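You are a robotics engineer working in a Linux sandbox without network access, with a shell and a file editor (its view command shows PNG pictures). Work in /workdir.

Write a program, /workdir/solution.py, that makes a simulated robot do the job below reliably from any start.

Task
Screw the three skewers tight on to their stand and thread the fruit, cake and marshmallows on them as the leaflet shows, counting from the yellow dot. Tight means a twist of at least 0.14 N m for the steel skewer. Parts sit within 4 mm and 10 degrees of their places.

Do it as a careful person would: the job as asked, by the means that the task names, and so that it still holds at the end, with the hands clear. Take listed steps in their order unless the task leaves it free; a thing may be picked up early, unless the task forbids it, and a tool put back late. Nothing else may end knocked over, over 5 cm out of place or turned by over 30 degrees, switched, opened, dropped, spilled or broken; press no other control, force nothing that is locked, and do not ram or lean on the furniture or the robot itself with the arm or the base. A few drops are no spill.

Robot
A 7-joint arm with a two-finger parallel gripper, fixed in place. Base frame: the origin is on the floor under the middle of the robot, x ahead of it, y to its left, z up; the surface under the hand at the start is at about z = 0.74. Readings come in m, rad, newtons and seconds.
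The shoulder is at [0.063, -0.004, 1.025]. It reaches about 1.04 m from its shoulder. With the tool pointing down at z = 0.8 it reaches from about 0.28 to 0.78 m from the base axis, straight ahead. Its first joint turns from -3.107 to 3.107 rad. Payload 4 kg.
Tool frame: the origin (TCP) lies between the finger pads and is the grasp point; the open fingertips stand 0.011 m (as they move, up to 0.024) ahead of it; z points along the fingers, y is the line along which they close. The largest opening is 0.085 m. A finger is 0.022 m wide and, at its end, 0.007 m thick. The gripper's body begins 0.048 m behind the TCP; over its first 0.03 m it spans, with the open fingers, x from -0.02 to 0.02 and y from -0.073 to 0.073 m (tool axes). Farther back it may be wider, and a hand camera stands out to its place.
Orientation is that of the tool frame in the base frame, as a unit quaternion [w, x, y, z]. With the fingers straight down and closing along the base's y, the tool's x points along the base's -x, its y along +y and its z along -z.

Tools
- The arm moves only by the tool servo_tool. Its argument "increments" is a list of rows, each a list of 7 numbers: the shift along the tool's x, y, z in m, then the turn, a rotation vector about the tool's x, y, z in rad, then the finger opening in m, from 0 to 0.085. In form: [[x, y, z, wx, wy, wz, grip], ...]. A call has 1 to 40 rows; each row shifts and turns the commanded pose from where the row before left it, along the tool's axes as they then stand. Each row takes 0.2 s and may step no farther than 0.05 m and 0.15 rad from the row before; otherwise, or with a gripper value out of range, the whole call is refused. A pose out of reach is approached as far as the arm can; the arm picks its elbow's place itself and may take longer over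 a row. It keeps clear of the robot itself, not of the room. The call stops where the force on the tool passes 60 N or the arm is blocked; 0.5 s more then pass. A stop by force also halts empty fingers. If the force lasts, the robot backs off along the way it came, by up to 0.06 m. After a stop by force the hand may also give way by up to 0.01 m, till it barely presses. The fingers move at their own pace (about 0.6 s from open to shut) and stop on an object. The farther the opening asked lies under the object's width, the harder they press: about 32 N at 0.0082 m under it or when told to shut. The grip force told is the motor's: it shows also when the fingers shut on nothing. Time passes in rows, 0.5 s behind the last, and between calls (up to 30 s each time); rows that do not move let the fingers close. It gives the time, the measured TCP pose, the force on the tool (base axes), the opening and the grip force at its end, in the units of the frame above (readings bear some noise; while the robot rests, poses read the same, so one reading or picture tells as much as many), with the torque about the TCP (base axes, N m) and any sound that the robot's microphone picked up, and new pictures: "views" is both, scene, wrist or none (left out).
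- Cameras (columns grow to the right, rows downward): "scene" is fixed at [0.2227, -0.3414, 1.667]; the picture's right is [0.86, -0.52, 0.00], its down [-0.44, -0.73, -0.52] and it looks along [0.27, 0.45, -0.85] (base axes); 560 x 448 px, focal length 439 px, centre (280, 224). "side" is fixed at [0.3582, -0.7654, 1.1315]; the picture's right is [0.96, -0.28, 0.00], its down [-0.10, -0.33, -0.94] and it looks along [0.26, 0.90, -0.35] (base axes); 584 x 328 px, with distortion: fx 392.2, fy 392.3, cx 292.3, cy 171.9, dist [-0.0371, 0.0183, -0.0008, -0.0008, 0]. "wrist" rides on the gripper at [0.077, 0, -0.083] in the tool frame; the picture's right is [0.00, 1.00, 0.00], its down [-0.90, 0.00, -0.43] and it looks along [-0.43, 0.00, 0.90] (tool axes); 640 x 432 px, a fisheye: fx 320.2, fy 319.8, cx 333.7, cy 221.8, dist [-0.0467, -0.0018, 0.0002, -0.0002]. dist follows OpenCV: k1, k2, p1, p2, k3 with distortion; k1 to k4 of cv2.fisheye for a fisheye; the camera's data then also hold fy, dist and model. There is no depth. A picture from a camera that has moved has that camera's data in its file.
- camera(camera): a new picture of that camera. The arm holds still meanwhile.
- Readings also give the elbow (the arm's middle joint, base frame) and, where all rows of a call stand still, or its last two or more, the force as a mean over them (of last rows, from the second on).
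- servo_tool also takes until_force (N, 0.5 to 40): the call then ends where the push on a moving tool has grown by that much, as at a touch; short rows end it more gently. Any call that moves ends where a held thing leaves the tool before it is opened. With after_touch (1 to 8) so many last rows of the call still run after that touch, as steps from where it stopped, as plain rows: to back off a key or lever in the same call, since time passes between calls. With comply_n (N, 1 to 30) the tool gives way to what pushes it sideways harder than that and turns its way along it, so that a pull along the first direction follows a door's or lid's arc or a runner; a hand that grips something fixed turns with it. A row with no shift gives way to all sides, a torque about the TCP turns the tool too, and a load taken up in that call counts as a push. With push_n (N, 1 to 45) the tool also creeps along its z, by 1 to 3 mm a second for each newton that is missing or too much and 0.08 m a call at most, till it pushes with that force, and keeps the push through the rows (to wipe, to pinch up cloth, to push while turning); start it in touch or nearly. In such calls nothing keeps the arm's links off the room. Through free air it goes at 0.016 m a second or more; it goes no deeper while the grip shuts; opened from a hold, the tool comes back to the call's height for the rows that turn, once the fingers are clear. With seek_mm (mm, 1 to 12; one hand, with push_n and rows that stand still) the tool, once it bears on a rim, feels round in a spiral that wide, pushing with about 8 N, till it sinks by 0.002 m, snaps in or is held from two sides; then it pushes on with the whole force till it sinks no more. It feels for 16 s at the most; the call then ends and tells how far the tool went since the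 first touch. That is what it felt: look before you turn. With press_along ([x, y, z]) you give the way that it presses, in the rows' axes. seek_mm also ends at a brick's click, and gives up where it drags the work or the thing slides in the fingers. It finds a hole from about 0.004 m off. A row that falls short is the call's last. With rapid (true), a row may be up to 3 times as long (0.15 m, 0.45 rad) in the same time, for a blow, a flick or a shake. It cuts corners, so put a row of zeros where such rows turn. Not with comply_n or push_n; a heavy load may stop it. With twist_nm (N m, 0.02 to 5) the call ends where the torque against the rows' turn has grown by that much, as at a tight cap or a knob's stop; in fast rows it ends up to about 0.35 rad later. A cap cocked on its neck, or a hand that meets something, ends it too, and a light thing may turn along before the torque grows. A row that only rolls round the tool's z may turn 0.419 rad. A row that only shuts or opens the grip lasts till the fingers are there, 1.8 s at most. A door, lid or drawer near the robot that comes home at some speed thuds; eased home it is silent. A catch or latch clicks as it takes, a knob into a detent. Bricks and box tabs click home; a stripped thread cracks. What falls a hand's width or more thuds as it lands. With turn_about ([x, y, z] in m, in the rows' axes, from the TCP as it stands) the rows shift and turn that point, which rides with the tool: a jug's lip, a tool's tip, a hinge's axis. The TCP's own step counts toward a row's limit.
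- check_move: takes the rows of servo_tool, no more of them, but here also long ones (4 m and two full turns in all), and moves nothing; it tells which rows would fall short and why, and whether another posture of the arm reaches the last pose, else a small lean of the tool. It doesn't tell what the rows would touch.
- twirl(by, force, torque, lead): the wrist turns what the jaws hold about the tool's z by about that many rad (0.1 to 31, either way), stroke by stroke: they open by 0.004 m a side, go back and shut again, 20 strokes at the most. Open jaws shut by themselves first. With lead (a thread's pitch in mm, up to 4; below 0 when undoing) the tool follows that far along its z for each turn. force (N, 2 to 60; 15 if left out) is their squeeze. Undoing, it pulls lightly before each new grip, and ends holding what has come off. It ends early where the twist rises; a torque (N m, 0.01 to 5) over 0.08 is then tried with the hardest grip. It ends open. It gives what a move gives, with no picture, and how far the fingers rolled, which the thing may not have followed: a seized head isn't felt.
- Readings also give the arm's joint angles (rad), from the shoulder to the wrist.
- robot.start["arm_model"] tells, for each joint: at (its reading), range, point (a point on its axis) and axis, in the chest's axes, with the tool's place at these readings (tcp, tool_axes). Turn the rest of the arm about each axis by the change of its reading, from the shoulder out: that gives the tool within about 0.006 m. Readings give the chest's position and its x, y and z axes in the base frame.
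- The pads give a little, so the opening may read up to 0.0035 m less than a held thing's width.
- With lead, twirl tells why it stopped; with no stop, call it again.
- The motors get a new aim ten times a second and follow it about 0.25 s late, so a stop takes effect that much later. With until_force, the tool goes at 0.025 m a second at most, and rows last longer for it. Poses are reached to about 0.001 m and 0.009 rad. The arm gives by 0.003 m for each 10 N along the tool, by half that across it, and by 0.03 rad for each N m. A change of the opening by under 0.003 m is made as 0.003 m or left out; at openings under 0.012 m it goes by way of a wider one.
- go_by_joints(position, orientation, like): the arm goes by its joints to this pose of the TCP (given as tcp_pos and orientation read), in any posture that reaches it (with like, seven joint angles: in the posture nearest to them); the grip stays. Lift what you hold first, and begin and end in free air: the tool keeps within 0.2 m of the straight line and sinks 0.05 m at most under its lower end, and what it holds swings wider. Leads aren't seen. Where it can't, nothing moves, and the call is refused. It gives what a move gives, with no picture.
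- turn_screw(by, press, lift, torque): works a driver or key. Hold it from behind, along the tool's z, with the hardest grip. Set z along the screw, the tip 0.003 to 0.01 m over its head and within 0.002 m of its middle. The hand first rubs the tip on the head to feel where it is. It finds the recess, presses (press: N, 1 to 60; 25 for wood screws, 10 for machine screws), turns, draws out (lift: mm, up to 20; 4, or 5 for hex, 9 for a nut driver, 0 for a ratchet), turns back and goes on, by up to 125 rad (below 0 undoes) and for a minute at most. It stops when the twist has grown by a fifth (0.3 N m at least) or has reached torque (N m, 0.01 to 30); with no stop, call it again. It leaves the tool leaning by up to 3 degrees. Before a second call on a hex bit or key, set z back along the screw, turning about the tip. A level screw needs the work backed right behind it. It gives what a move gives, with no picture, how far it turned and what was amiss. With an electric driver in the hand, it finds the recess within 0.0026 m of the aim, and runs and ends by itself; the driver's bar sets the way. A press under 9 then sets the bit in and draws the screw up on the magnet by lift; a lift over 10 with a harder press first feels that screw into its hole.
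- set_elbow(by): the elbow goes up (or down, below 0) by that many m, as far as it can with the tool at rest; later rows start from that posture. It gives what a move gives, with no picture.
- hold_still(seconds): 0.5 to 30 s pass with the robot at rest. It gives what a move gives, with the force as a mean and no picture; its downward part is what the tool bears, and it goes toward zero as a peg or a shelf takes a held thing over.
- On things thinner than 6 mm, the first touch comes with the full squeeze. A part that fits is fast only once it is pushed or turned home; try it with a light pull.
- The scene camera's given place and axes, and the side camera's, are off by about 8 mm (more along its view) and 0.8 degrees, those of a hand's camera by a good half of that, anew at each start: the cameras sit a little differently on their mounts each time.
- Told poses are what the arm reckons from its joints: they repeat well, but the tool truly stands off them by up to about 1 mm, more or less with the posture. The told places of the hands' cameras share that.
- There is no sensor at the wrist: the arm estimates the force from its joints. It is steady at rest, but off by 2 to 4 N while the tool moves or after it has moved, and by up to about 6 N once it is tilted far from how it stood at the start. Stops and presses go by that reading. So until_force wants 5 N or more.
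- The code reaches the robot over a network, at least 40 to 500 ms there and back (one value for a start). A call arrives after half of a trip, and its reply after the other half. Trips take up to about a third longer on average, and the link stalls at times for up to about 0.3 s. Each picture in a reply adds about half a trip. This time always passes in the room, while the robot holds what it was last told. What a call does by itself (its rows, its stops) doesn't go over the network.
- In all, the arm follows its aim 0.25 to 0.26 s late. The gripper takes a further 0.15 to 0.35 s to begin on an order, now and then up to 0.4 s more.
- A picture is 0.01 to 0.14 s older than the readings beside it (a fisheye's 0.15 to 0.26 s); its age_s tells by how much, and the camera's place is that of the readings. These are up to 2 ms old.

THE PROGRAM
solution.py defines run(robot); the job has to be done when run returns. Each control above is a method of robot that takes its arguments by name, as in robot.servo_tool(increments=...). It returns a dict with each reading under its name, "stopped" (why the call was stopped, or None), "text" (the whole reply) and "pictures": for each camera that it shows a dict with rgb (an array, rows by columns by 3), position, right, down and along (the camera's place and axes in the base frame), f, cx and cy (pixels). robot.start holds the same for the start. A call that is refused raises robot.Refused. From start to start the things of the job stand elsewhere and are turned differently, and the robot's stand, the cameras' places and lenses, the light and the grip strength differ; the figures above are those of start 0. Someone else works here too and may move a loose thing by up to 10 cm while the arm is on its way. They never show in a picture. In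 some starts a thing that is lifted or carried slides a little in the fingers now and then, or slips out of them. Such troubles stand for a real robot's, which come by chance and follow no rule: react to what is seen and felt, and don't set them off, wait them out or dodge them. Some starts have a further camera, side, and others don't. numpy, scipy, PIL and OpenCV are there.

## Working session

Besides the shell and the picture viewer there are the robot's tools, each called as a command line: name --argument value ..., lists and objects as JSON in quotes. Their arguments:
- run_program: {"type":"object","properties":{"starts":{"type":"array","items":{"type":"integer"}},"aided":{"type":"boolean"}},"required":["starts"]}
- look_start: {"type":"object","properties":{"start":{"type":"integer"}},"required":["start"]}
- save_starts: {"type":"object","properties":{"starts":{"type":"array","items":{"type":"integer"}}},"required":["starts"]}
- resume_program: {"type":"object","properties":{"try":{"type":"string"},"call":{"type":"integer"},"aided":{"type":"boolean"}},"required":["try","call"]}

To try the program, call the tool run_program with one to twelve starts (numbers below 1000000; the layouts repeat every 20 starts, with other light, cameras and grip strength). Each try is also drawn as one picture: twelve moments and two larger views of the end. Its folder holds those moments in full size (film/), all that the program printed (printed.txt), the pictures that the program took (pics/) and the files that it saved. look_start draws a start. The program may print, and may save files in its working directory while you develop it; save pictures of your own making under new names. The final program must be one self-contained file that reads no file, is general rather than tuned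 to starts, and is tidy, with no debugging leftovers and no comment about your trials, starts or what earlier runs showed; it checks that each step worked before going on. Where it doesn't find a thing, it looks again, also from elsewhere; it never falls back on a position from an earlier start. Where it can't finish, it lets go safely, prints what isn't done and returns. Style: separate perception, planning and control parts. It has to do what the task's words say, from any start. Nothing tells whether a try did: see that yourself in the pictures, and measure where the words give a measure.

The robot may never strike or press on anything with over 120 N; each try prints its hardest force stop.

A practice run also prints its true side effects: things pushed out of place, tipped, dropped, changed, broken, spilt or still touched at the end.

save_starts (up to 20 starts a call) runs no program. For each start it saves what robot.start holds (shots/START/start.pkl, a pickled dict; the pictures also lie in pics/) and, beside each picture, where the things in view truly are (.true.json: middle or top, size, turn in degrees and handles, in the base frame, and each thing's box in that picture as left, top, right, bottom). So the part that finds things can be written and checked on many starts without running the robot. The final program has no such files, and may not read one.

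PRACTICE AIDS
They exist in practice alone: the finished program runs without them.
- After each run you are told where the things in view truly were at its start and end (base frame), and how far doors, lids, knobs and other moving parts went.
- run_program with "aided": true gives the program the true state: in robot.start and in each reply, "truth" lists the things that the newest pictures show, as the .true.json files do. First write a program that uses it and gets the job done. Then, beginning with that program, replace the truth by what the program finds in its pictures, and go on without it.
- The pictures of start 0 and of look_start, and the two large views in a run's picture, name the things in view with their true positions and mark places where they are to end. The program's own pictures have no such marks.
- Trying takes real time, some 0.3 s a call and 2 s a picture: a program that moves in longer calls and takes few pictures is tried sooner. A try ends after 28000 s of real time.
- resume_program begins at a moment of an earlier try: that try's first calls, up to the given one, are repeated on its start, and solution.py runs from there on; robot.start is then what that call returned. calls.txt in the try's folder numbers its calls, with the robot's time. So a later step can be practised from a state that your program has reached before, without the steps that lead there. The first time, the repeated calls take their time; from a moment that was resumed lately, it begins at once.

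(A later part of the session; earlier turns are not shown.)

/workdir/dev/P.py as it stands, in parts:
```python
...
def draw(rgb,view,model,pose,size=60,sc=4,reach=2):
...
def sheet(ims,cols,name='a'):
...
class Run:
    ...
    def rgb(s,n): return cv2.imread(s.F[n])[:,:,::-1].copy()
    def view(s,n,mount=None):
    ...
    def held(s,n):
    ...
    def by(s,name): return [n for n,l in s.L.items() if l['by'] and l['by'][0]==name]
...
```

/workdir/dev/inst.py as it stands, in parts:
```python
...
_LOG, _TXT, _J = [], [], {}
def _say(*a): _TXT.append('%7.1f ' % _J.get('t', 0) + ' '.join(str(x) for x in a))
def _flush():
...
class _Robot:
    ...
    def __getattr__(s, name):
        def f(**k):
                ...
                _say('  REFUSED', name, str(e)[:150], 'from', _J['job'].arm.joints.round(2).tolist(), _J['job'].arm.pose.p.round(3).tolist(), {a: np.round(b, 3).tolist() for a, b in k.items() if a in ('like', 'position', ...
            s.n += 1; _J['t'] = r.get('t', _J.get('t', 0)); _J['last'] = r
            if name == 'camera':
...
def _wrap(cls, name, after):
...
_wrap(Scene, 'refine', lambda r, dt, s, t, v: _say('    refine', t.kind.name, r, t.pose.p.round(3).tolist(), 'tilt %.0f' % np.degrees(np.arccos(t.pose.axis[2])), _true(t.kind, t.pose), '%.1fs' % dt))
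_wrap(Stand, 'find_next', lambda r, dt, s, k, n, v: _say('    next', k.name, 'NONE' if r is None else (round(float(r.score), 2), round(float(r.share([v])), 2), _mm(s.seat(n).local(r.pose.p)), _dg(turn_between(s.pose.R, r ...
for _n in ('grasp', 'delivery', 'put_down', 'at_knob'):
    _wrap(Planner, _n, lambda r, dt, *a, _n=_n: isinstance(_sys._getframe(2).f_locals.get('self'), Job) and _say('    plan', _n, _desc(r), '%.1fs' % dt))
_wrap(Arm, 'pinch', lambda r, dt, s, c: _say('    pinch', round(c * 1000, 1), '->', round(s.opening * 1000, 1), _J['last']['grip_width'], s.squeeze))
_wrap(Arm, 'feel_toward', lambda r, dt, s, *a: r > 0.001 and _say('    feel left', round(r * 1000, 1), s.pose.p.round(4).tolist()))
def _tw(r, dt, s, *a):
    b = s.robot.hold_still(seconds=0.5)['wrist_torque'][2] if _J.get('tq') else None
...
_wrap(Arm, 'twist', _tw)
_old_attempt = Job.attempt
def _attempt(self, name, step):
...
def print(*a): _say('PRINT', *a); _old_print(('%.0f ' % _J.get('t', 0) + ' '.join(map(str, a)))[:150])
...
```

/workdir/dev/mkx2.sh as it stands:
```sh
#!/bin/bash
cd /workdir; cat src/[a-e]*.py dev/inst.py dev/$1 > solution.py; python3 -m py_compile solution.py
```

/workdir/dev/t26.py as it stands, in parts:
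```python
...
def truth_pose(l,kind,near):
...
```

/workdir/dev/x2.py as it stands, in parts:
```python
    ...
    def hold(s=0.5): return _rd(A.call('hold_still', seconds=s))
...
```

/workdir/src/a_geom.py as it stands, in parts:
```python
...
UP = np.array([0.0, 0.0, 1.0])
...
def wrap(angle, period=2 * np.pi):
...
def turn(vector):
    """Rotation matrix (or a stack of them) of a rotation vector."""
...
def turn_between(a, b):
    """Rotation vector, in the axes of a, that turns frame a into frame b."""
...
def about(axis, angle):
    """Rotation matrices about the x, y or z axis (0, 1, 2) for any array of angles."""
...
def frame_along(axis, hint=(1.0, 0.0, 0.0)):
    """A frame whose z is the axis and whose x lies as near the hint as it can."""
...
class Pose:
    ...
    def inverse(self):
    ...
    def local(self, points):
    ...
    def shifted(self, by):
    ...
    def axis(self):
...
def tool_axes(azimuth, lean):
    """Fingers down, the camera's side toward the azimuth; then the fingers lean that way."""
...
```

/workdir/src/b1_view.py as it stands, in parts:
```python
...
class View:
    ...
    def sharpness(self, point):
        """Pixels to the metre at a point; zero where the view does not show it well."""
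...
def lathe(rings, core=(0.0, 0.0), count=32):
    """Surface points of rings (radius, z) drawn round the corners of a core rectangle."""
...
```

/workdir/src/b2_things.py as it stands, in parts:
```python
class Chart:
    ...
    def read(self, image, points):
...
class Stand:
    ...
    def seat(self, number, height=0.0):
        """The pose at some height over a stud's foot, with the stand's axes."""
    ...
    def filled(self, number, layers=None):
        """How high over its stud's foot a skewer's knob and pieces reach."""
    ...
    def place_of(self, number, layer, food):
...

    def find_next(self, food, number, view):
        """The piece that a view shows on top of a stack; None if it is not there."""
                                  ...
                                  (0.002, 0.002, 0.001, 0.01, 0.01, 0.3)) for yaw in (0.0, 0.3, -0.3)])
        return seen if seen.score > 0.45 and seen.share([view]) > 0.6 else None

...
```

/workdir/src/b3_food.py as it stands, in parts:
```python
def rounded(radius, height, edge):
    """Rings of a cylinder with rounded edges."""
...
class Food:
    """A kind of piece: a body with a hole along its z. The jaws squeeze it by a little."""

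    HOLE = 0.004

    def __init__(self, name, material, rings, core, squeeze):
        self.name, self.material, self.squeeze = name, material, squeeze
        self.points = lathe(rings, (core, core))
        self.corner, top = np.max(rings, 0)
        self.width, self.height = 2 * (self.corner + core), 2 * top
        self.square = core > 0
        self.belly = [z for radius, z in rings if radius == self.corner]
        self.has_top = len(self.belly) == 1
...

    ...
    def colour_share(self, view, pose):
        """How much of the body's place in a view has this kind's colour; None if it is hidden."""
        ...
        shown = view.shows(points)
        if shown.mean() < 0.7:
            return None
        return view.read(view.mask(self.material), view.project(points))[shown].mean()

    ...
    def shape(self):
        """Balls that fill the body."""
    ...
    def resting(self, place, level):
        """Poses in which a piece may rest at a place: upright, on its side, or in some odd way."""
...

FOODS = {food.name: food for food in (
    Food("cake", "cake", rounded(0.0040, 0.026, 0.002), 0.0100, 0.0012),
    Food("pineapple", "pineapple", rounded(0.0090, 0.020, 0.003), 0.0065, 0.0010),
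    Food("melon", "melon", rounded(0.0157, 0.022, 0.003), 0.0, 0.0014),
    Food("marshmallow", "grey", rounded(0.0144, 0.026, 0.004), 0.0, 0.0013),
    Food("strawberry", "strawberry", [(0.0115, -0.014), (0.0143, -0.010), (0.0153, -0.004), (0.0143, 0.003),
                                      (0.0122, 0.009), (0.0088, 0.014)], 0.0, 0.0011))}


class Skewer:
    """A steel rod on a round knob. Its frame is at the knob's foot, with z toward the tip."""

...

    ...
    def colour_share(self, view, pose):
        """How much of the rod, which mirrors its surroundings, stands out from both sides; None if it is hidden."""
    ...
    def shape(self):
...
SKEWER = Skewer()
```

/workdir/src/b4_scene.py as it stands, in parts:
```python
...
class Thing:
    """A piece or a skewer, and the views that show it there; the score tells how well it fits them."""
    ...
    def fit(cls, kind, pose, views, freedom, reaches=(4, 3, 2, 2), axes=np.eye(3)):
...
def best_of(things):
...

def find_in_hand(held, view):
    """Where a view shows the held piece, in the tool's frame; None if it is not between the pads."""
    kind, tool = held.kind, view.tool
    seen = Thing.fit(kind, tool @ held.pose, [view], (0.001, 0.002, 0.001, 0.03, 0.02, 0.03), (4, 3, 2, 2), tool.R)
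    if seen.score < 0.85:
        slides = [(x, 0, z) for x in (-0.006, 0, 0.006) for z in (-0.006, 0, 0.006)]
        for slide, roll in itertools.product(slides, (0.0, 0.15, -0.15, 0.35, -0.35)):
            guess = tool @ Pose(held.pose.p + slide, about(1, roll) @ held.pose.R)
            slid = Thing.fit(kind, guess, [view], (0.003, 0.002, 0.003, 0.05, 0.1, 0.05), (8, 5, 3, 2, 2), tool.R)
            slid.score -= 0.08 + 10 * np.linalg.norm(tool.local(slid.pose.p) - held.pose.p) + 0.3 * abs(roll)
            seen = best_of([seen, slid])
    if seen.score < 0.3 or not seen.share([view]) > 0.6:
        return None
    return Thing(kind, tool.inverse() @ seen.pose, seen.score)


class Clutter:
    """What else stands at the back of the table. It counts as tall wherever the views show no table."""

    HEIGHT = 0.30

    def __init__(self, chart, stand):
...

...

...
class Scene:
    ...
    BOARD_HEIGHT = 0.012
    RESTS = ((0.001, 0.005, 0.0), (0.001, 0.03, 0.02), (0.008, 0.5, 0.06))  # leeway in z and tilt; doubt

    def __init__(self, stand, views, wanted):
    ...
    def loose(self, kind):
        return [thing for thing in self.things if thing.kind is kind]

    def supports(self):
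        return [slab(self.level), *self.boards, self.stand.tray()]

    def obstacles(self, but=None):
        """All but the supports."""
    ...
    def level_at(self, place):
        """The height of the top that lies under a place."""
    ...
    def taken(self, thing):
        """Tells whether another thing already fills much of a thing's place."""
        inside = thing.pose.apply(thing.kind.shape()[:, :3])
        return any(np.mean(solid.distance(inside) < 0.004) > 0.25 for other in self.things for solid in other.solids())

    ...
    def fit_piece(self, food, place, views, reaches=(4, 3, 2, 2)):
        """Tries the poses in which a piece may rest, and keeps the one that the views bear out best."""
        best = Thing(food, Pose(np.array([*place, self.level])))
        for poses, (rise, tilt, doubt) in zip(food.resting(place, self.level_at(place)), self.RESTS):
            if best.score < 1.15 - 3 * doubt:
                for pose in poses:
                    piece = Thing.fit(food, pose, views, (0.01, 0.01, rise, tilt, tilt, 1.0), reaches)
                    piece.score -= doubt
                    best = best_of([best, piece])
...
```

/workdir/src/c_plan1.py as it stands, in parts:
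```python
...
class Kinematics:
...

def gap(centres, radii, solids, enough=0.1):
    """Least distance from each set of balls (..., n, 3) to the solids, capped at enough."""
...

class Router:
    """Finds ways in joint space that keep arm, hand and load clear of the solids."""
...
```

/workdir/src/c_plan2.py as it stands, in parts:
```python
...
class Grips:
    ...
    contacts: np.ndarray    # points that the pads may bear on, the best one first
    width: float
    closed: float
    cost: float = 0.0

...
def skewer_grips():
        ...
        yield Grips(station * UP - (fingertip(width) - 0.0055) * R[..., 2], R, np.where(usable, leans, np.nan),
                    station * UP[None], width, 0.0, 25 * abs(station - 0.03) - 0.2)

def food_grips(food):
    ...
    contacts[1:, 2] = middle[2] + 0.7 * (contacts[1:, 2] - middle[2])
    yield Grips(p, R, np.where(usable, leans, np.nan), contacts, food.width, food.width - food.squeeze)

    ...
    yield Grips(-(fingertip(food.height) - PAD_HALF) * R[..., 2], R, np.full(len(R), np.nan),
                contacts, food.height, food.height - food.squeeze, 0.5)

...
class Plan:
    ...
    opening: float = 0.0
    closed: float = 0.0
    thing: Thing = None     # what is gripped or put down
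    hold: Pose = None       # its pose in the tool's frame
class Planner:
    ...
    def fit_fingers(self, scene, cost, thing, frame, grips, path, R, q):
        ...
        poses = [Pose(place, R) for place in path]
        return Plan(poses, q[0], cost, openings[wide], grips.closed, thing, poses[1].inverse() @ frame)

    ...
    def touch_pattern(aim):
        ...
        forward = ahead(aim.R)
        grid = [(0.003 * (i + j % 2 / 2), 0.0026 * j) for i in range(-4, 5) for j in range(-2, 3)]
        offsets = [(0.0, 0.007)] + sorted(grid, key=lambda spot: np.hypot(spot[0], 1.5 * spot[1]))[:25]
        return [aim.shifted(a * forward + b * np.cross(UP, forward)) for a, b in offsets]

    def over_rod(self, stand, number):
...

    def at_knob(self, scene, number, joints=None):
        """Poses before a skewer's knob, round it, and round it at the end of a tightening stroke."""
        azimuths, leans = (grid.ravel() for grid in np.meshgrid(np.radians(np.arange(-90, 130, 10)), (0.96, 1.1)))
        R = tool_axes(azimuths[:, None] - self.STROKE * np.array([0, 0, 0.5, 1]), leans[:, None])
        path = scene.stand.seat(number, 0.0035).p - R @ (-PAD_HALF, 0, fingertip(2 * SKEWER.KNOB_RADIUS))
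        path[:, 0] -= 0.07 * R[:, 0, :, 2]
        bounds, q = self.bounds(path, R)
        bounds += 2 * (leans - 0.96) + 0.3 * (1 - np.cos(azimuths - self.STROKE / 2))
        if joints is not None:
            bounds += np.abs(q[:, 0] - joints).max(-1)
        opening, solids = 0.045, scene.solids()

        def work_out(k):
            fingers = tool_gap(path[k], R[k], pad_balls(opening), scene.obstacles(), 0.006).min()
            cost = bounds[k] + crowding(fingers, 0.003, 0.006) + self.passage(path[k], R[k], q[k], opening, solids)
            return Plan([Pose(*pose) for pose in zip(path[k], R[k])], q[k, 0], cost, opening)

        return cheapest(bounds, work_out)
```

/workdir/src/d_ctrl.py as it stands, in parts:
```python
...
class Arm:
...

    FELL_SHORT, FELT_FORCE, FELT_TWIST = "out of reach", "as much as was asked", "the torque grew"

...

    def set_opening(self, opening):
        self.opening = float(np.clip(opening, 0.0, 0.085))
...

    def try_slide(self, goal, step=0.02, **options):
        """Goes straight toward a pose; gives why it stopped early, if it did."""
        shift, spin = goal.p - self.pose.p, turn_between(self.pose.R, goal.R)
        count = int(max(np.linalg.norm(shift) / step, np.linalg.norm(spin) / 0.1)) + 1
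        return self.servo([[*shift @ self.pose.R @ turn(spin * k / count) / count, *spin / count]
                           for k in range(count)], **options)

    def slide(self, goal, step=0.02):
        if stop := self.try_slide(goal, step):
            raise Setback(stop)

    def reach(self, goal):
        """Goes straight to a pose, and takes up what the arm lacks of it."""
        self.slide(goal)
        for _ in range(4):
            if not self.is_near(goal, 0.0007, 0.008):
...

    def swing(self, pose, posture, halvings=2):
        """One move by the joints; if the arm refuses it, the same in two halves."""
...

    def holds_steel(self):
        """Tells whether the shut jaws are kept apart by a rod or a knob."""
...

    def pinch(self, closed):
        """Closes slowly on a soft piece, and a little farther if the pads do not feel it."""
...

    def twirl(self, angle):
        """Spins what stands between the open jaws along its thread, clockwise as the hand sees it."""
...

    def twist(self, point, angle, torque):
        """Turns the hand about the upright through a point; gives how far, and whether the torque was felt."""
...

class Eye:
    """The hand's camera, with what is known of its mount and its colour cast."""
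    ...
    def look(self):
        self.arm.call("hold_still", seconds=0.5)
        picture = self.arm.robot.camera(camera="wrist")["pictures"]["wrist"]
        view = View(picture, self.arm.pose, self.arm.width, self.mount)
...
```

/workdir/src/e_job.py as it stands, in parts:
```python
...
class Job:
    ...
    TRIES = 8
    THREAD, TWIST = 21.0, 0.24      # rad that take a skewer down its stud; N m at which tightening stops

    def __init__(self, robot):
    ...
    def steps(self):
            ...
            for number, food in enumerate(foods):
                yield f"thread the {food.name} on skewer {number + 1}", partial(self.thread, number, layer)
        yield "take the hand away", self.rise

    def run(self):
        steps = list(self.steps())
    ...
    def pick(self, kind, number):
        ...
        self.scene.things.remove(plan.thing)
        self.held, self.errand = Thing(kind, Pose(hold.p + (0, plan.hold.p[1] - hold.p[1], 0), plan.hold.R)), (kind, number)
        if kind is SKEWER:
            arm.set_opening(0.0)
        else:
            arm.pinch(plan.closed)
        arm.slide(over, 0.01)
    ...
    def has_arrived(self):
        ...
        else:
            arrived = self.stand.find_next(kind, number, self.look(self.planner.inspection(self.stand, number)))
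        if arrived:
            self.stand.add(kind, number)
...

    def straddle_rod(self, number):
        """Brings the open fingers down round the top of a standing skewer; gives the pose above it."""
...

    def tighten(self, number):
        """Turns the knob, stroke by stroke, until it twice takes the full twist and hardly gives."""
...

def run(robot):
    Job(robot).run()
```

```bash
cd /workdir; cp -r src /tmp/src_019; python3 - <<'E'
import re
def sub(f,a,b,n=1):
    s=open(f).read(); assert s.count(a)>=1,(f,a); assert n!=1 or s.count(a)==1,(f,a,s.count(a)); open(f,'w').write(s.replace(a,b))
f='src/b3_food.py'
sub(f,'''    """A kind of piece: a body with a hole along its z. The jaws squeeze it by a little."""

    HOLE = 0.004

    def __init__(self, name, material, rings, core, squeeze):
        self.name, self.material, self.squeeze = name, material, squeeze
        self.points = lathe(rings, (core, core))
        self.corner, top = np.max(rings, 0)
        self.width, self.height = 2 * (self.corner + core), 2 * top
        self.square = core > 0
''','''    """A kind of piece: a body with a hole along its z, and the most that it measures between the pads."""

    HOLE = 0.00425

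    def __init__(self, name, material, width, rings, core=0.0):
        self.name, self.material, self.width = name, material, width
        self.points = lathe(rings, (core, core))
        self.corner, top = np.max(rings, 0)
        self.height, self.square = 2 * top, core > 0
''')
sub(f,"        if shown.mean() < 0.7:\n","        if shown.mean() < 0.5:\n")
s=open(f).read(); a=s.index('FOODS = {'); b=s.index('class Skewer')
s=s[:a]+'''FOODS = {food.name: food for food in (
    Food("cake", "cake", 0.0280, rounded(0.0047, 0.026, 0.0019), core=0.0092),
    Food("pineapple", "pineapple", 0.0310, rounded(0.0090, 0.020, 0.0032), core=0.0064),
    Food("melon", "melon", 0.0316, rounded(0.0159, 0.022, 0.0057)),
    Food("marshmallow", "grey", 0.0288, rounded(0.0143, 0.026, 0.0044)),
    Food("strawberry", "strawberry", 0.0306, [(0.0124, -0.014), (0.0146, -0.010), (0.0149, -0.004),
                                              (0.0139, 0.003), (0.0118, 0.009), (0.0090, 0.014)]))}


'''+s[b:]
open(f,'w').write(s)

f='src/b4_scene.py'
s=open(f).read(); a=s.index('def find_in_hand'); b=s.index('class Clutter')
s=s[:a]+'''def find_in_hand(held, view):
    """Where a view shows the held piece, in the tool's frame; None if it is not between the pads.

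    A view tells little about the piece's distance, so that is kept unless the piece has plainly slid.
    """
    kind, tool, before = held.kind, view.tool, view.tool @ held.pose
    sight = frame_along(before.p - view.pose.p, tool.R[:, 0])
    seen = Thing.fit(kind, before, [view], (0.002, 0.002, 0.0004, 0.03, 0.02, 0.05), axes=sight)
    if seen.score < 0.8:
        for x, z, roll in itertools.product((-0.006, 0, 0.006), (-0.006, 0, 0.006), (0.0, 0.15, -0.15, 0.35, -0.35)):
            guess = tool @ Pose(held.pose.p + (x, 0, z), about(1, roll) @ held.pose.R)
            slid = Thing.fit(kind, guess, [view], (0.003, 0.002, 0.002, 0.05, 0.1, 0.1), (8, 5, 3, 2, 2), sight)
            slid.score -= 0.08 + 10 * np.linalg.norm(slid.pose.p - before.p) + 0.3 * abs(roll)
            seen = best_of([seen, slid])
    share = kind.colour_share(view, seen.pose) or 0.0
    if seen.score < 0.3 or seen.score + share < 1.0:
        return None
    return Thing(kind, tool.inverse() @ seen.pose, seen.score)


'''+s[b:]
open(f,'w').write(s)
sub(f,'''    RESTS = ((0.001, 0.005, 0.0), (0.001, 0.03, 0.02), (0.008, 0.5, 0.06))  # leeway in z and tilt; doubt
''','')
sub(f,'''        best = Thing(food, Pose(np.array([*place, self.level])))
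        for poses, (rise, tilt, doubt) in zip(food.resting(place, self.level_at(place)), self.RESTS):
            if best.score < 1.15 - 3 * doubt:
''','''        best = Thing(food, Pose(np.array([*place, self.level])))
        propped = np.ptp([self.level_at(place + 0.022 * way[:2]) for way in lathe([(1.0, 0.0)], count=8)]) > 0
        leeways = ((0.001, 0.005, 0.0), (0.001, 0.03, 0.02), (0.008, 0.5, 0.06 if propped else 0.15))
        for poses, (rise, tilt, doubt) in zip(food.resting(place, self.level_at(place)), leeways):
            if best.score < 1.15 - 3 * doubt:
''')
sub(f,'''        return [thing for thing in self.things
                if view.sharpness(thing.pose.p) > 1000 and thing.share([view]) < 0.15]
''','''        return [thing for thing in self.things
                if view.sharpness(thing.pose.p) > 1000 and thing.share([view]) < 0.15
                and gap(np.linspace(view.pose.p, thing.pose.p, 30), 0.012, self.obstacles(thing)) > 0]
''')
sub(f,'''thing.kind.shape()[:, :3])
        return any''','''thing.kind.shape()[:, :3])
        return any''')

# gap moves to the geometry part
f='src/c_plan1.py'
s=open(f).read(); a=s.index('def gap('); b=s.index('class Router'); part=s[a:b]
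open(f,'w').write(s[:a]+s[b:])
s=open('src/a_geom.py').read().rstrip('\n')+'\n\n\n'+part; open('src/a_geom.py','w').write(s)

f='src/c_plan2.py'
sub(f,'''    width: float
    closed: float
''','''    width: float
''')
sub(f,"station * UP[None], width, 0.0, 25","station * UP[None], width, 25")
sub(f,"contacts, food.width, food.width - food.squeeze)","contacts, food.width)")
sub(f,"contacts, food.height, food.height - food.squeeze, 0.5)","contacts, food.height, 0.5)")
sub(f,"    closed: float = 0.0\n","    width: float = 0.0      # of what comes between the pads\n")
sub(f,"openings[wide], grips.closed, thing","openings[wide], grips.width, thing")
sub(f,'''        grid = [(0.003 * (i + j % 2 / 2), 0.0026 * j) for i in range(-4, 5) for j in range(-2, 3)]
        offsets = [(0.0, 0.007)] + sorted(grid, key=lambda spot: np.hypot(spot[0], 1.5 * spot[1]))[:25]
        return [aim.shifted(a * forward + b * np.cross(UP, forward)) for a, b in offsets]
''','''        grid = [(0.0018 * (i + j % 2 / 2), 0.0016 * j) for i in range(-6, 7) for j in range(-3, 4)]
        offsets = [(0.0, 0.007)] + sorted(grid, key=lambda spot: np.hypot(spot[0], 1.4 * spot[1]))[:45]
        return [aim.shifted((a - 0.001) * forward + b * np.cross(UP, forward)) for a, b in offsets]
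''')
s=open(f).read(); a=s.index('    def at_knob')
s=s[:a]+'''    def at_knob(self, scene, number, joints=None):
        return self.turning(scene, scene.stand.seat(number), 2 * SKEWER.KNOB_RADIUS,
                            np.radians(np.arange(-90, 130, 10)), -self.STROKE, joints)

    def at_top_piece(self, scene, number, askew, joints=None):
        stand = scene.stand
        azimuths = np.arctan2(stand.pose.R[1, 0], stand.pose.R[0, 0]) + askew + np.pi / 2 * np.arange(4)
        return self.turning(scene, stand.seat(number, stand.filled(number, -1)), stand.stacks[number][-1].width,
                            azimuths, -askew, joints)

    def turning(self, scene, foot, width, azimuths, angle, joints):
        """Poses before a thing on the stand, round it, and round it once it is turned by an angle."""
        azimuths, leans = (grid.ravel() for grid in np.meshgrid(azimuths, (0.96, 1.1)))
        R = tool_axes(azimuths[:, None] + angle * np.array([0, 0, 0.5, 1]), leans[:, None])
        path = foot.p + 0.0035 * UP - R @ (-PAD_HALF, 0, fingertip(width))
        path[:, 0] -= 0.07 * R[:, 0, :, 2]
        bounds, q = self.bounds(path, R)
        bounds += 2 * (leans - 0.96) + 0.3 * (1 - np.cos(azimuths + angle / 2))
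        if joints is not None:
            bounds += np.abs(q[:, 0] - joints).max(-1)
        opening, solids = width + 0.015, scene.solids()

        def work_out(k):
            fingers = tool_gap(path[k], R[k], pad_balls(opening), scene.obstacles(), 0.006).min()
            cost = bounds[k] + crowding(fingers, 0.002, 0.006) + self.passage(path[k], R[k], q[k], opening, solids)
            return Plan([Pose(*pose) for pose in zip(path[k], R[k])], q[k, 0], cost, opening, width)

        return cheapest(bounds, work_out)
'''
open(f,'w').write(s)
E
cat > dev/t32.py <<'E'
from t26 import *
import sys,collections
# in-hand fits against the truth, and false positives on empty hands
name=sys.argv[1]; r=Run(name); E=collections.defaultdict(list); holds=[]
for n in r.by('see_held'):
    h=r.held(n)
    if not h or h.kind is SKEWER: continue
    v=r.view(n); pose=v.tool@h.pose
    try: t=truth_pose(r.L[n],h.kind,pose.p); there=np.linalg.norm(pose.p-t['centre'])<0.012
    except ValueError: there=False
    if there: h=Thing(h.kind,Pose(v.tool.local(np.array(t['centre']))+np.random.normal(0,0.0005,3),h.pose.R)); holds.append(h)
    s=find_in_hand(h,v)
    if (s is not None)!=there: print('WRONG',name,r.L[n]['t'],h.kind.name,there,s and s.score); continue
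    if s:
        e=((v.tool@s.pose).p-t['centre'])*1000; E[h.kind.name].append([*e,s.score,h.kind.colour_share(v,v.tool@s.pose)])
for k,e in E.items(): e=np.array(e); print(name,k,len(e),'mean',e.mean(0).round(2),'sd',e.std(0)[:3].round(2),'min score',e[:,3].min().round(2),'min share',e[:,4].min().round(2),'max dev',np.abs(e-np.median(e,0))[:,:3].max(0).round(1))
fp=0;N=0
for n in (r.by('hover')+r.by('has_arrived'))[::2]:
    v=r.view(n); h=holds[np.random.randint(len(holds))]; s=find_in_hand(h,v); N+=1
    if s: print('FALSE',r.L[n]['t'],h.kind.name,s.score,h.kind.colour_share(v,v.tool@s.pose))
print('empty',N)
E
cd dev; (python3 t32.py 019_start0 > /tmp/o1 & (python3 t32.py 019_start5; python3 t32.py 019_start9) > /tmp/o2; wait) 2>&1; cat /tmp/o1 /tmp/o2
```

```text
WRONG 019_start0 1867.9 marshmallow True None
019_start0 cake 12 mean [ 0.16 -0.28  0.01  0.93  1.  ] sd [0.28 0.45 0.39] min score 0.85 min share 1.0 max dev [0.6 0.8 0.8]
019_start0 pineapple 10 mean [ 0.   -0.46 -0.12  1.    0.98] sd [0.42 0.56 0.4 ] min score 0.72 min share 0.85 max dev [0.9 1.4 0.8]
019_start0 melon 10 mean [-0.04 -0.51  0.43  0.87  1.  ] sd [0.44 0.57 1.1 ] min score 0.76 min share 1.0 max dev [0.9 0.9 3.2]
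019_start0 strawberry 12 mean [ 0.45 -0.53 -0.03  1.01  0.92] sd [0.36 0.26 0.61] min score 0.86 min share 0.85 max dev [0.7 0.6 1.4]
019_start0 marshmallow 13 mean [ 0.03 -0.62  0.03  0.89  0.9 ] sd [0.56 0.42 0.6 ] min score 0.67 min share 0.58 max dev [1.1 1.2 1.1]
empty 24
019_start5 cake 14 mean [-0.73 -0.07 -0.83  0.92  1.  ] sd [0.55 0.51 2.73] min score 0.53 min share 1.0 max dev [1.4 1.2 9.2]
019_start5 pineapple 14 mean [-0.99 -0.19 -0.48  0.94  1.  ] sd [0.62 0.28 1.33] min score 0.78 min share 1.0 max dev [1.3 0.7 3.4]
019_start5 melon 12 mean [-0.82 -0.27 -0.06  0.9   1.  ] sd [0.57 0.29 1.15] min score 0.76 min share 1.0 max dev [1.6 0.5 3.4]
019_start5 strawberry 10 mean [-1.15 -0.46  0.67  0.81  0.98] sd [0.24 0.41 2.52] min score 0.64 min share 0.9 max dev [0.5 0.7 7. ]
019_start5 marshmallow 17 mean [-0.93 -0.3  -0.44  0.84  1.  ] sd [0.57 0.32 0.63] min score 0.68 min share 1.0 max dev [2.  0.8 1.4]
empty 19
019_start9 cake 14 mean [ 0.34 -0.98  0.14  0.94  1.  ] sd [0.53 0.61 0.38] min score 0.64 min share 0.95 max dev [1.1 1.4 0.8]
019_start9 pineapple 13 mean [ 0.22 -1.48 -0.47  0.93  0.99] sd [0.49 0.38 1.1 ] min score 0.51 min share 0.95 max dev [1.1 0.9 3.6]
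019_start9 melon 14 mean [ 0.47 -1.44 -0.56  0.9   1.  ] sd [0.63 0.28 1.38] min score 0.61 min share 0.95 max dev [1.4 0.6 4.1]
019_start9 strawberry 12 mean [ 0.61 -1.52 -0.17  0.95  0.97] sd [0.33 0.48 0.72] min score 0.71 min share 0.95 max dev [0.8 1.  1.3]
019_start9 marshmallow 14 mean [ 0.4  -1.41 -0.72  0.85  1.  ] sd [0.44 0.36 1.09] min score 0.7 min share 1.0 max dev [1.  0.7 3.7]
empty 21
```

```bash
cd /workdir; cat > dev/t33.py <<'E'
from t26 import *
ims=[]
for name in ('019_start0','019_start5','019_start9'):
  r=Run(name)
  for n in r.by('see_held'):
    h=r.held(n)
    if not h or h.kind is SKEWER: continue
    v=r.view(n); pose=v.tool@h.pose
    try: t=truth_pose(r.L[n],h.kind,pose.p)
    except ValueError: continue
    if np.linalg.norm(pose.p-t['centre'])>0.012: continue
    p0=Pose(np.array(t['centre']),pose.R)
    s=Thing.fit(h.kind,p0,[v],(0.002,0.002,0.0004,0.03,0.02,0.05),axes=frame_along(p0.p-v.pose.p,v.tool.R[:,0]))
    if s.score<0.66:
        im=draw(r.rgb(n),v,h.kind,s.pose,size=60,sc=3); cv2.putText(im,'%s %d %.2f tilt %d/%d'%(name[-1],r.L[n]['t'],s.score,t['tilt'],np.degrees(np.arccos(s.pose.axis[2]))),(5,15),0,0.5,(0,0,255),1); ims.append(im)
print(len(ims)); sheet(ims[:12],4)
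E
cd dev; python3 t33.py
```

```text
18
```

View /workdir/v/a.png

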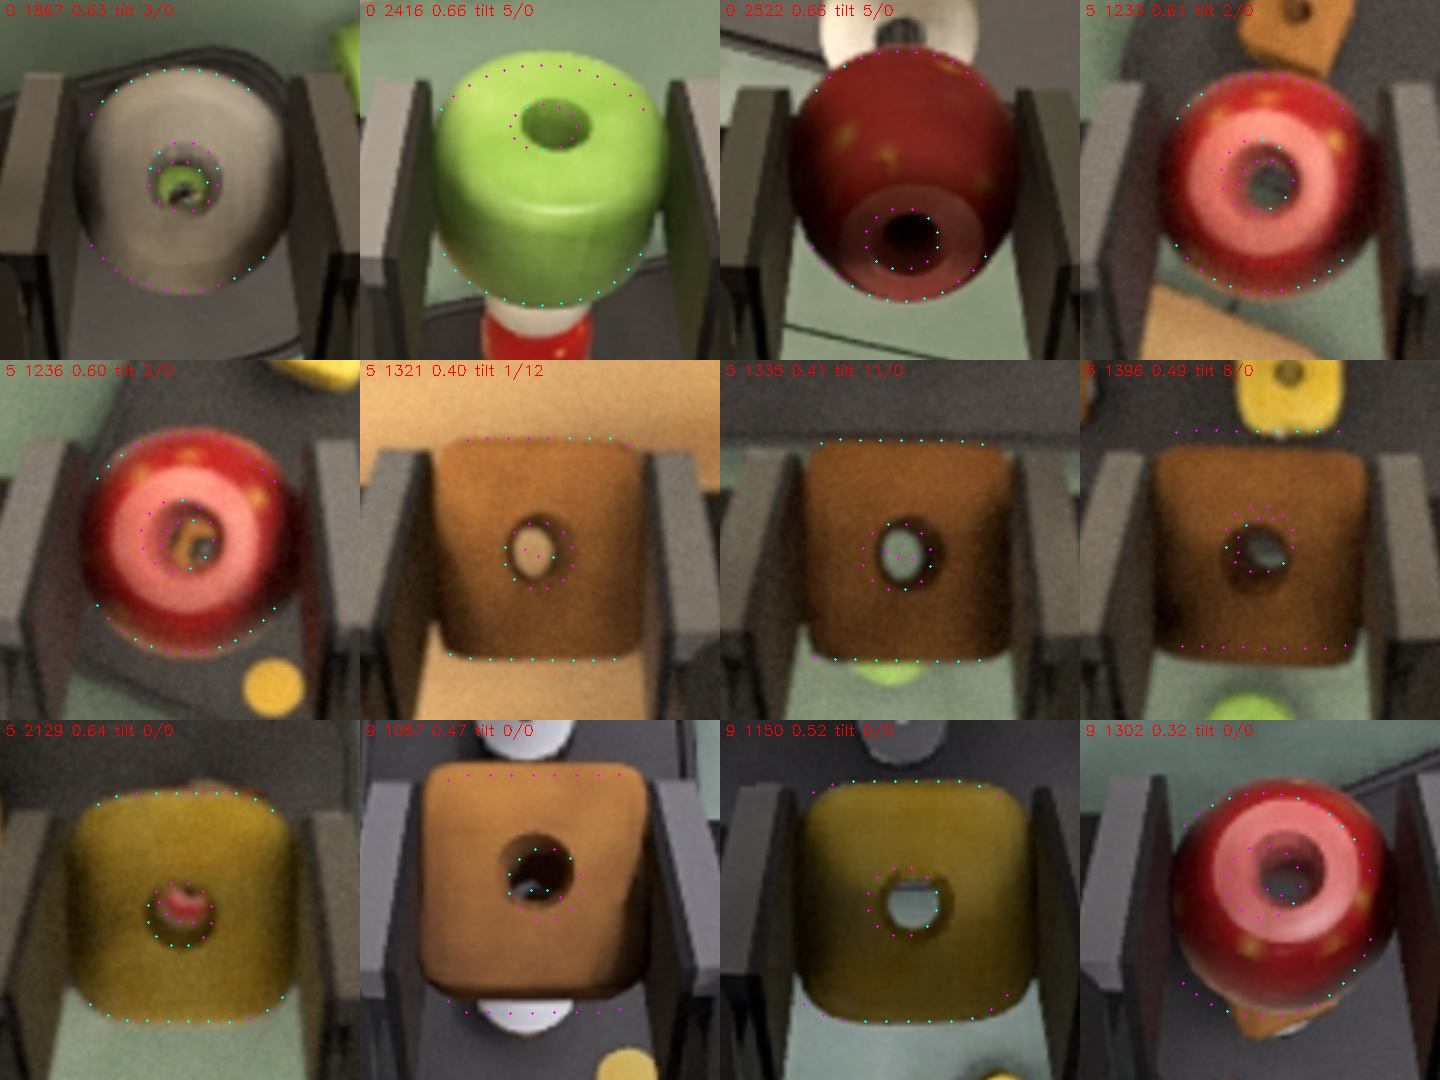

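```bash
cd /workdir; python3 - <<'E'
f='src/b4_scene.py'
s=open(f).read(); a=s.index('    seen = Thing.fit(kind, before'); b=s.index('    return Thing(kind, tool.inverse() @ seen.pose')
s=s[:a]+'''    seen = best_of([Thing.fit(kind, before, [view], (0.002, 0.002, 0.0004, 0.05, 0.03, 0.05), reaches, sight)
                    for reaches in ((4, 3, 2, 2), (9, 6, 4, 3, 2, 2))])
    if seen.score < 0.7:
        for x, z, roll in itertools.product((-0.006, 0, 0.006), (-0.006, 0, 0.006), (0.0, 0.15, -0.15, 0.35, -0.35)):
            guess = tool @ Pose(held.pose.p + (x, 0, z), about(1, roll) @ held.pose.R)
            slid = Thing.fit(kind, guess, [view], (0.003, 0.002, 0.002, 0.1, 0.1, 0.1), (8, 5, 3, 2, 2), sight)
            slid.score -= 0.08 + 20 * np.linalg.norm(slid.pose.p - before.p) + 0.3 * abs(roll)
            seen = best_of([seen, slid])
    if seen.score < 0.3 or seen.score + 0.5 * (kind.colour_share(view, seen.pose) or 0.0) < 0.65:
        return None
'''+s[b:]
open(f,'w').write(s)
E
cd dev; sed -i 's/^    v=r.view(n); h=holds\[np.random.randint(len(holds))\]; s=find_in_hand(h,v); N+=1/    v=r.view(n); h=holds[np.random.randint(len(holds))]; s=find_in_hand(h,v); N+=1; M.append(_last[0])/; s/^fp=0;N=0/fp=0;N=0;M=[];_last=[0];import P;_b=P.best_of\ndef _bo(t):\n    r=_b(t);_last[0]=r.score;return r\nP.best_of=_bo/; s/^print(.empty.,N)/print("empty",N,np.sort(M)[-4:].round(2))/' t32.py; (python3 t32.py 019_start0 > /tmp/o1 & (python3 t32.py 019_start5; python3 t32.py 019_start9) > /tmp/o2; wait) 2>&1; cat /tmp/o1 /tmp/o2
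```

```text
019_start0 cake 12 mean [ 0.22 -0.51 -0.08  0.97  1.  ] sd [0.28 0.38 0.63] min score 0.85 min share 1.0 max dev [0.7 0.7 1.2]
019_start0 pineapple 10 mean [ 0.01 -0.4  -0.02  1.01  0.98] sd [0.31 0.69 0.55] min score 0.72 min share 0.85 max dev [0.8 1.7 1.2]
019_start0 melon 10 mean [-0.11 -0.37 -0.03  0.86  1.  ] sd [0.55 0.4  0.61] min score 0.72 min share 1.0 max dev [1.2 0.6 1.1]
019_start0 strawberry 12 mean [ 0.48 -0.56  0.17  1.02  0.93] sd [0.36 0.25 0.5 ] min score 0.71 min share 0.85 max dev [0.9 0.6 1. ]
019_start0 marshmallow 14 mean [ 0.   -0.66 -0.01  0.87  0.9 ] sd [0.46 0.44 0.43] min score 0.62 min share 0.53 max dev [0.9 1.2 1.1]
empty 24 [0.2  0.24 0.28 0.54]
019_start5 cake 14 mean [-0.8  -0.   -0.56  0.92  1.  ] sd [0.62 0.56 1.25] min score 0.47 min share 1.0 max dev [1.3 1.2 4.3]
019_start5 pineapple 14 mean [-0.78 -0.18 -0.24  0.93  1.  ] sd [0.52 0.28 1.16] min score 0.71 min share 1.0 max dev [1.5 0.6 3.7]
019_start5 melon 12 mean [-0.85 -0.31 -0.16  0.89  1.  ] sd [0.61 0.29 0.99] min score 0.72 min share 1.0 max dev [1.5 0.6 3.1]
019_start5 strawberry 10 mean [-1.01 -0.43  0.94  0.83  0.97] sd [0.26 0.42 2.64] min score 0.62 min share 0.89 max dev [0.5 0.7 8.5]
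019_start5 marshmallow 17 mean [-0.85 -0.28 -0.21  0.84  1.  ] sd [0.35 0.34 0.4 ] min score 0.73 min share 1.0 max dev [0.8 0.9 1.1]
empty 19 [0.19 0.21 0.22 0.29]
019_start9 cake 14 mean [ 0.27 -1.17 -0.    0.97  1.  ] sd [0.59 0.52 0.35] min score 0.64 min share 1.0 max dev [1.1 0.9 0.7]
019_start9 pineapple 13 mean [ 0.33 -1.5  -0.27  0.93  0.99] sd [0.45 0.36 0.52] min score 0.51 min share 0.95 max dev [0.7 0.7 1.4]
019_start9 melon 14 mean [ 0.63 -1.5  -0.24  0.91  1.  ] sd [0.39 0.32 0.61] min score 0.67 min share 0.95 max dev [1.1 0.6 1.6]
019_start9 strawberry 12 mean [ 0.64 -1.52 -0.32  0.97  0.97] sd [0.41 0.47 0.52] min score 0.81 min share 0.95 max dev [0.8 0.9 1.1]
019_start9 marshmallow 14 mean [ 0.59 -1.3   0.02  0.85  1.  ] sd [0.29 0.45 0.52] min score 0.74 min share 1.0 max dev [0.6 0.9 1. ]
empty 21 [0.13 0.14 0.16 0.39]
```

```bash
cd /workdir; python3 - <<'E'
def sub(f,a,b):
    s=open(f).read(); assert s.count(a)==1,(f,a,s.count(a)); open(f,'w').write(s.replace(a,b))
def cut(f,a,b,new):
    s=open(f).read(); i=s.index(a); j=s.index(b,i) if b else len(s); open(f,'w').write(s[:i]+new+s[j:])
f='src/d_ctrl.py'
sub(f,'''FELL_SHORT, FELT_FORCE, FELT_TWIST = "out of reach", "as much as was asked", "the torque grew"''',
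 '''FELL_SHORT, FELT_FORCE, LOST_HOLD = "out of reach", "as much as was asked", "left the tool"''')
cut(f,'    def try_slide','    def slide(','''    def try_slide(self, goal, step=0.02, **options):
        """Goes straight toward a pose; gives why it stopped early, if it did.

        The arm may take a light grip for a lost one, so it goes on; the job's next look tells.
        """
        for _ in range(6):
            shift, spin = goal.p - self.pose.p, turn_between(self.pose.R, goal.R)
            count = int(max(np.linalg.norm(shift) / step, np.linalg.norm(spin) / 0.1)) + 1
            stop = self.servo([[*shift @ self.pose.R @ turn(spin * k / count) / count, *spin / count]
                               for k in range(count)], **options)
            if not stop or self.LOST_HOLD not in stop:
                break
        return stop

''')
cut(f,'    def swing','    def holds_steel','''    def swing(self, pose, posture, retries=3):
        """One move by the joints; if the arm refuses it, the same in two halves."""
        x, y, z, w = Rotation.from_matrix(pose.R).as_quat().tolist()
        try:
            stop = self.call("go_by_joints", position=pose.p.tolist(), orientation=[w, x, y, z],
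                             like=posture.tolist())["stopped"]
        except Setback:
            if not retries:
                raise
            halfway = (self.joints + posture) / 2
            self.swing(self.kinematics.pose(halfway), halfway, retries - 1)
        else:
            if not stop:
                return
            if not retries or self.LOST_HOLD not in stop:
                raise Setback(stop)
        self.swing(pose, posture, retries - 1)

''')
cut(f,'    def pinch','    def twirl','''    def pinch(self, width):
        """Closes on a soft piece, a little farther each time, until the pads just feel it.

        Asked for a millimetre less than the piece's width, the jaws would crush it; and as they
        make no small steps, they open before each try. A piece that jams askew gets the same try again.
        """
        closed = width - 0.0005
        for _ in range(9):
            if abs(self.opening - closed - 0.0055) > 0.002:
                self.set_opening(closed + 0.0045)
            self.set_opening(closed)
            squeezes = [self.squeeze, self.rest()["gripper_force"]]
            if self.width < closed + 0.002:
                if max(squeezes) > 0.55 or closed < width - 0.0026:
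                    return
                closed -= 0.00045

''')
sub(f,'''    def set_opening(self''','''    def rest(self, seconds=0.5):
        return self.call("hold_still", seconds=seconds)

    def set_opening(self''')
cut(f,'    def twist','class Eye','''    def twist(self, point, angle):
        """Turns the hand about the upright through a point."""
        rows = int(abs(angle) / 0.04) + 1
        stop = self.servo([[0, 0, 0, *UP @ self.pose.R * angle / rows]] * rows,
                          turn_about=self.pose.local(point).tolist())
        if stop and self.LOST_HOLD not in stop:
            raise Setback(stop)

    def moment(self, point):
        """The torque that the resting arm reads about the upright through a point, with its bias."""
        reply = self.rest(1.0)
        return (reply["wrist_torque"] + np.cross(self.pose.p - point, reply["force"]))[2]


''')
sub(f,'''        self.arm.call("hold_still", seconds=0.5)
''','''        self.arm.rest()
''')

f='src/e_job.py'
sub(f,"arm.pinch(plan.closed)","arm.pinch(plan.width)")
sub(f,'''        self.held, self.errand = Thing(kind, Pose(hold.p + (0, plan.hold.p[1] - hold.p[1], 0), plan.hold.R)), (kind, number)
''','''        hold.p[1] = plan.hold.p[1]
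        self.held, self.errand = Thing(kind, Pose(hold.p, plan.hold.R)), (kind, number)
''')
sub(f,'''                yield f"thread the {food.name} on skewer {number + 1}", partial(self.thread, number, layer)
''','''                yield f"thread the {food.name} on skewer {number + 1}", partial(self.thread, number, layer)
                if food.square:
                    yield f"square the {food.name} on skewer {number + 1}", partial(self.square_up, number)
''')
sub(f,'''    THREAD, TWIST = 21.0, 0.24      # rad that take a skewer down its stud; N m at which tightening stops
''','''    THREAD = 21.0       # rad that take a skewer down its stud
    TIGHT = 0.17        # N m that its knob has to hold against the hand
    ASKEW = 0.09        # rad by which a square piece may be left turned against the stand
''')
sub(f,'''            arrived = self.stand.find_next(kind, number, self.look(self.planner.inspection(self.stand, number)))
''','''            arrived = self.inspect(kind, number, len(self.stand.stacks[number]))
''')
sub(f,'''    def straddle_rod''','''    def inspect(self, food, number, layer):
        """The piece that is seen in a layer of a skewer; None if it is not there."""
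        view = self.look(self.planner.inspection(self.stand, number))
        return self.stand.find_piece(food, number, layer, view)

    def straddle_rod''')
cut(f,'    def tighten','def run(robot)','''    def take_hold(self, plan_from):
        """Brings the open fingers round something on the stand, after a look from just before it."""
        arm = self.arm
        arm.set_opening(self.planner.PEEK)
        self.go(plan_from(None))
        self.confirm_stand(self.look())
        plan = plan_from(arm.joints)
        self.go(plan)
        arm.set_opening(plan.opening)
        if arm.feel_toward(plan.poses[1]) > 0.003:
            raise Setback("the fingers met something on their way")
        return plan

    def tighten(self, number):
        """Turns the knob, stroke by stroke, till it holds the twist twice running; then the pads slip on it."""
        arm, plan = self.arm, self.take_hold(partial(self.planner.at_knob, self.scene, number))
        (before, at), axis, firm = plan.poses[:2], self.stand.seat(number).p, 0
        for _ in range(40):
            arm.reach(at)
            arm.set_opening(0.0)
            try:
                arm.twist(axis, -self.planner.STROKE)
                loaded = arm.moment(axis)
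            finally:
                arm.set_opening(plan.opening)
            firm = firm + 1 if loaded - arm.moment(axis) > self.TIGHT else 0
            if firm == 2:
                break
        arm.slide(at)
        arm.slide(before)
        if firm < 2:
            raise Setback("the skewer does not get tight")

    def thread(self, number, layer):
        if len(self.stand.stacks[number]) == layer:
            plan = self.line_up(self.fetch(RECIPE[number][layer], number), number)
            self.lower(*plan.poses[1:])
            self.release(plan)

    def lower(self, over, down):
        """Brings the held piece down the rod, with looks past the tip and short of the stack.

        If it leaves the hand on the way, the hand stays clear of where it will have slid to.
        """
        aimed = self.held.pose
        for height in sorted({over.p[2] - 0.018, min(down.p[2] + 0.03, over.p[2] - 0.018)}, reverse=True):
            self.arm.feel_toward(Pose(np.array([*over.p[:2], height]), over.R))
            seen = self.find_held(self.eye.look())
            if seen is None:
                return
            self.held = seen
            if np.linalg.norm(seen.pose.p - aimed.p) > 0.006:
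                raise Setback("the skewer's tip missed the hole")
        if self.arm.feel_toward(down) > 0.005:
            raise Setback("the piece sticks on the skewer")

    def square_up(self, number):
        """Turns the top piece of a skewer till its sides are in line with the stand's."""
        *under, food = self.stand.stacks[number]
        for _ in range(4):
            seen = self.inspect(food, number, len(under))
            if seen is None:
                raise Setback(f"the {food.name} is not in its place")
            askew = wrap(turn_between(self.stand.pose.R, seen.pose.R)[2], np.pi / 2)
            if abs(askew) < self.ASKEW:
                return
            plan = self.take_hold(partial(self.planner.at_top_piece, self.scene, number, askew))
            try:
                self.arm.pinch(plan.width)
                self.arm.twist(self.stand.seat(number).p, -askew)
            finally:
                self.arm.set_opening(plan.opening)
            self.arm.slide(plan.poses[1])
            self.arm.slide(plan.poses[0])
        raise Setback(f"the {food.name} stays askew")


''')
f='src/b2_things.py'
cut(f,'    def find_next','        return seen if seen.score > 0.45','''    def find_piece(self, food, number, layer, view):
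        """The piece that a view shows in the top layer of a stack; None if it is not there."""
        place = self.place_of(number, layer, food)
        seen = best_of([Thing.fit(food, place @ Pose(np.zeros(3), about(2, yaw)), [view],
                                  (0.002, 0.002, 0.001, 0.01, 0.01, 0.3), (6, 4, 3, 2, 2))
                        for yaw in np.radians([0, 20, -20, 40, -40] if food.square else [0])])
''')
f='dev/inst.py'
sub(f,"_wrap(Stand, 'find_next', lambda r, dt, s, k, n, v:","_wrap(Stand, 'find_piece', lambda r, dt, s, k, n, l, v:")
sub(f,"('grasp', 'delivery', 'put_down', 'at_knob')","('grasp', 'delivery', 'put_down', 'at_knob', 'at_top_piece')")
cut(f,"def _tw(r","_old_attempt","""_wrap(Arm, 'moment', lambda r, dt, s, *a: _say('    moment', round(r, 3), _J['last']['wrist_torque'], _J['last']['force'], 'w', _J['last']['grip_width'], s.squeeze))
""")
sub(f,"_say('    pinch', round(c * 1000, 1), '->', round(s.opening * 1000, 1), _J['last']['grip_width'], s.squeeze))",
 "_say('    pinch', round(c * 1000, 1), '->', round(s.opening * 1000, 1), _J['last']['grip_width'], s.squeeze, 'peak', max(_J['sq'][-40:][-1 - _J['since']:])))")
sub(f,"            s.n += 1;","            s.n += 1; _J.setdefault('sq', []).append(r.get('gripper_force', 0)); _J['since'] = 0 if name == 'camera' else _J.get('since', 0) + 1;")
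E
cat > dev/x3.py <<'E'
def run(robot):
    _J['job'] = j = Job(_Robot(robot)); A = j.arm
    try:
        j.get_bearings(); j.THREAD = 16.5
        j.attempt('set', partial(j.set_skewer, 0)); j.screw_down(0)
        plan = j.take_hold(partial(j.planner.at_knob, j.scene, 0)); at = plan.poses[1]; axis = j.stand.seat(0).p
        for k in range(9):
            A.reach(at); m0 = A.moment(axis); A.set_opening(0.0); m1 = A.moment(axis); A.twist(axis, -0.6); m2 = A.moment(axis); F = A.squeeze; m2b = A.moment(axis)
            A.set_opening(plan.opening); m3 = A.moment(axis); m3b = A.moment(axis)
            _say('STROKE', k, np.round([m0, m1, m2, m2b, m3, m3b], 2).tolist(), 'diff %.3f' % (m2 - m3), F)
        A.slide(at); A.slide(plan.poses[0]); j.confirm_stand(j.look())
    except Exception: _say(_tb.format_exc())
    finally: _flush()
E
dev/mkx2.sh x3.py
```

```text
(no output)
```

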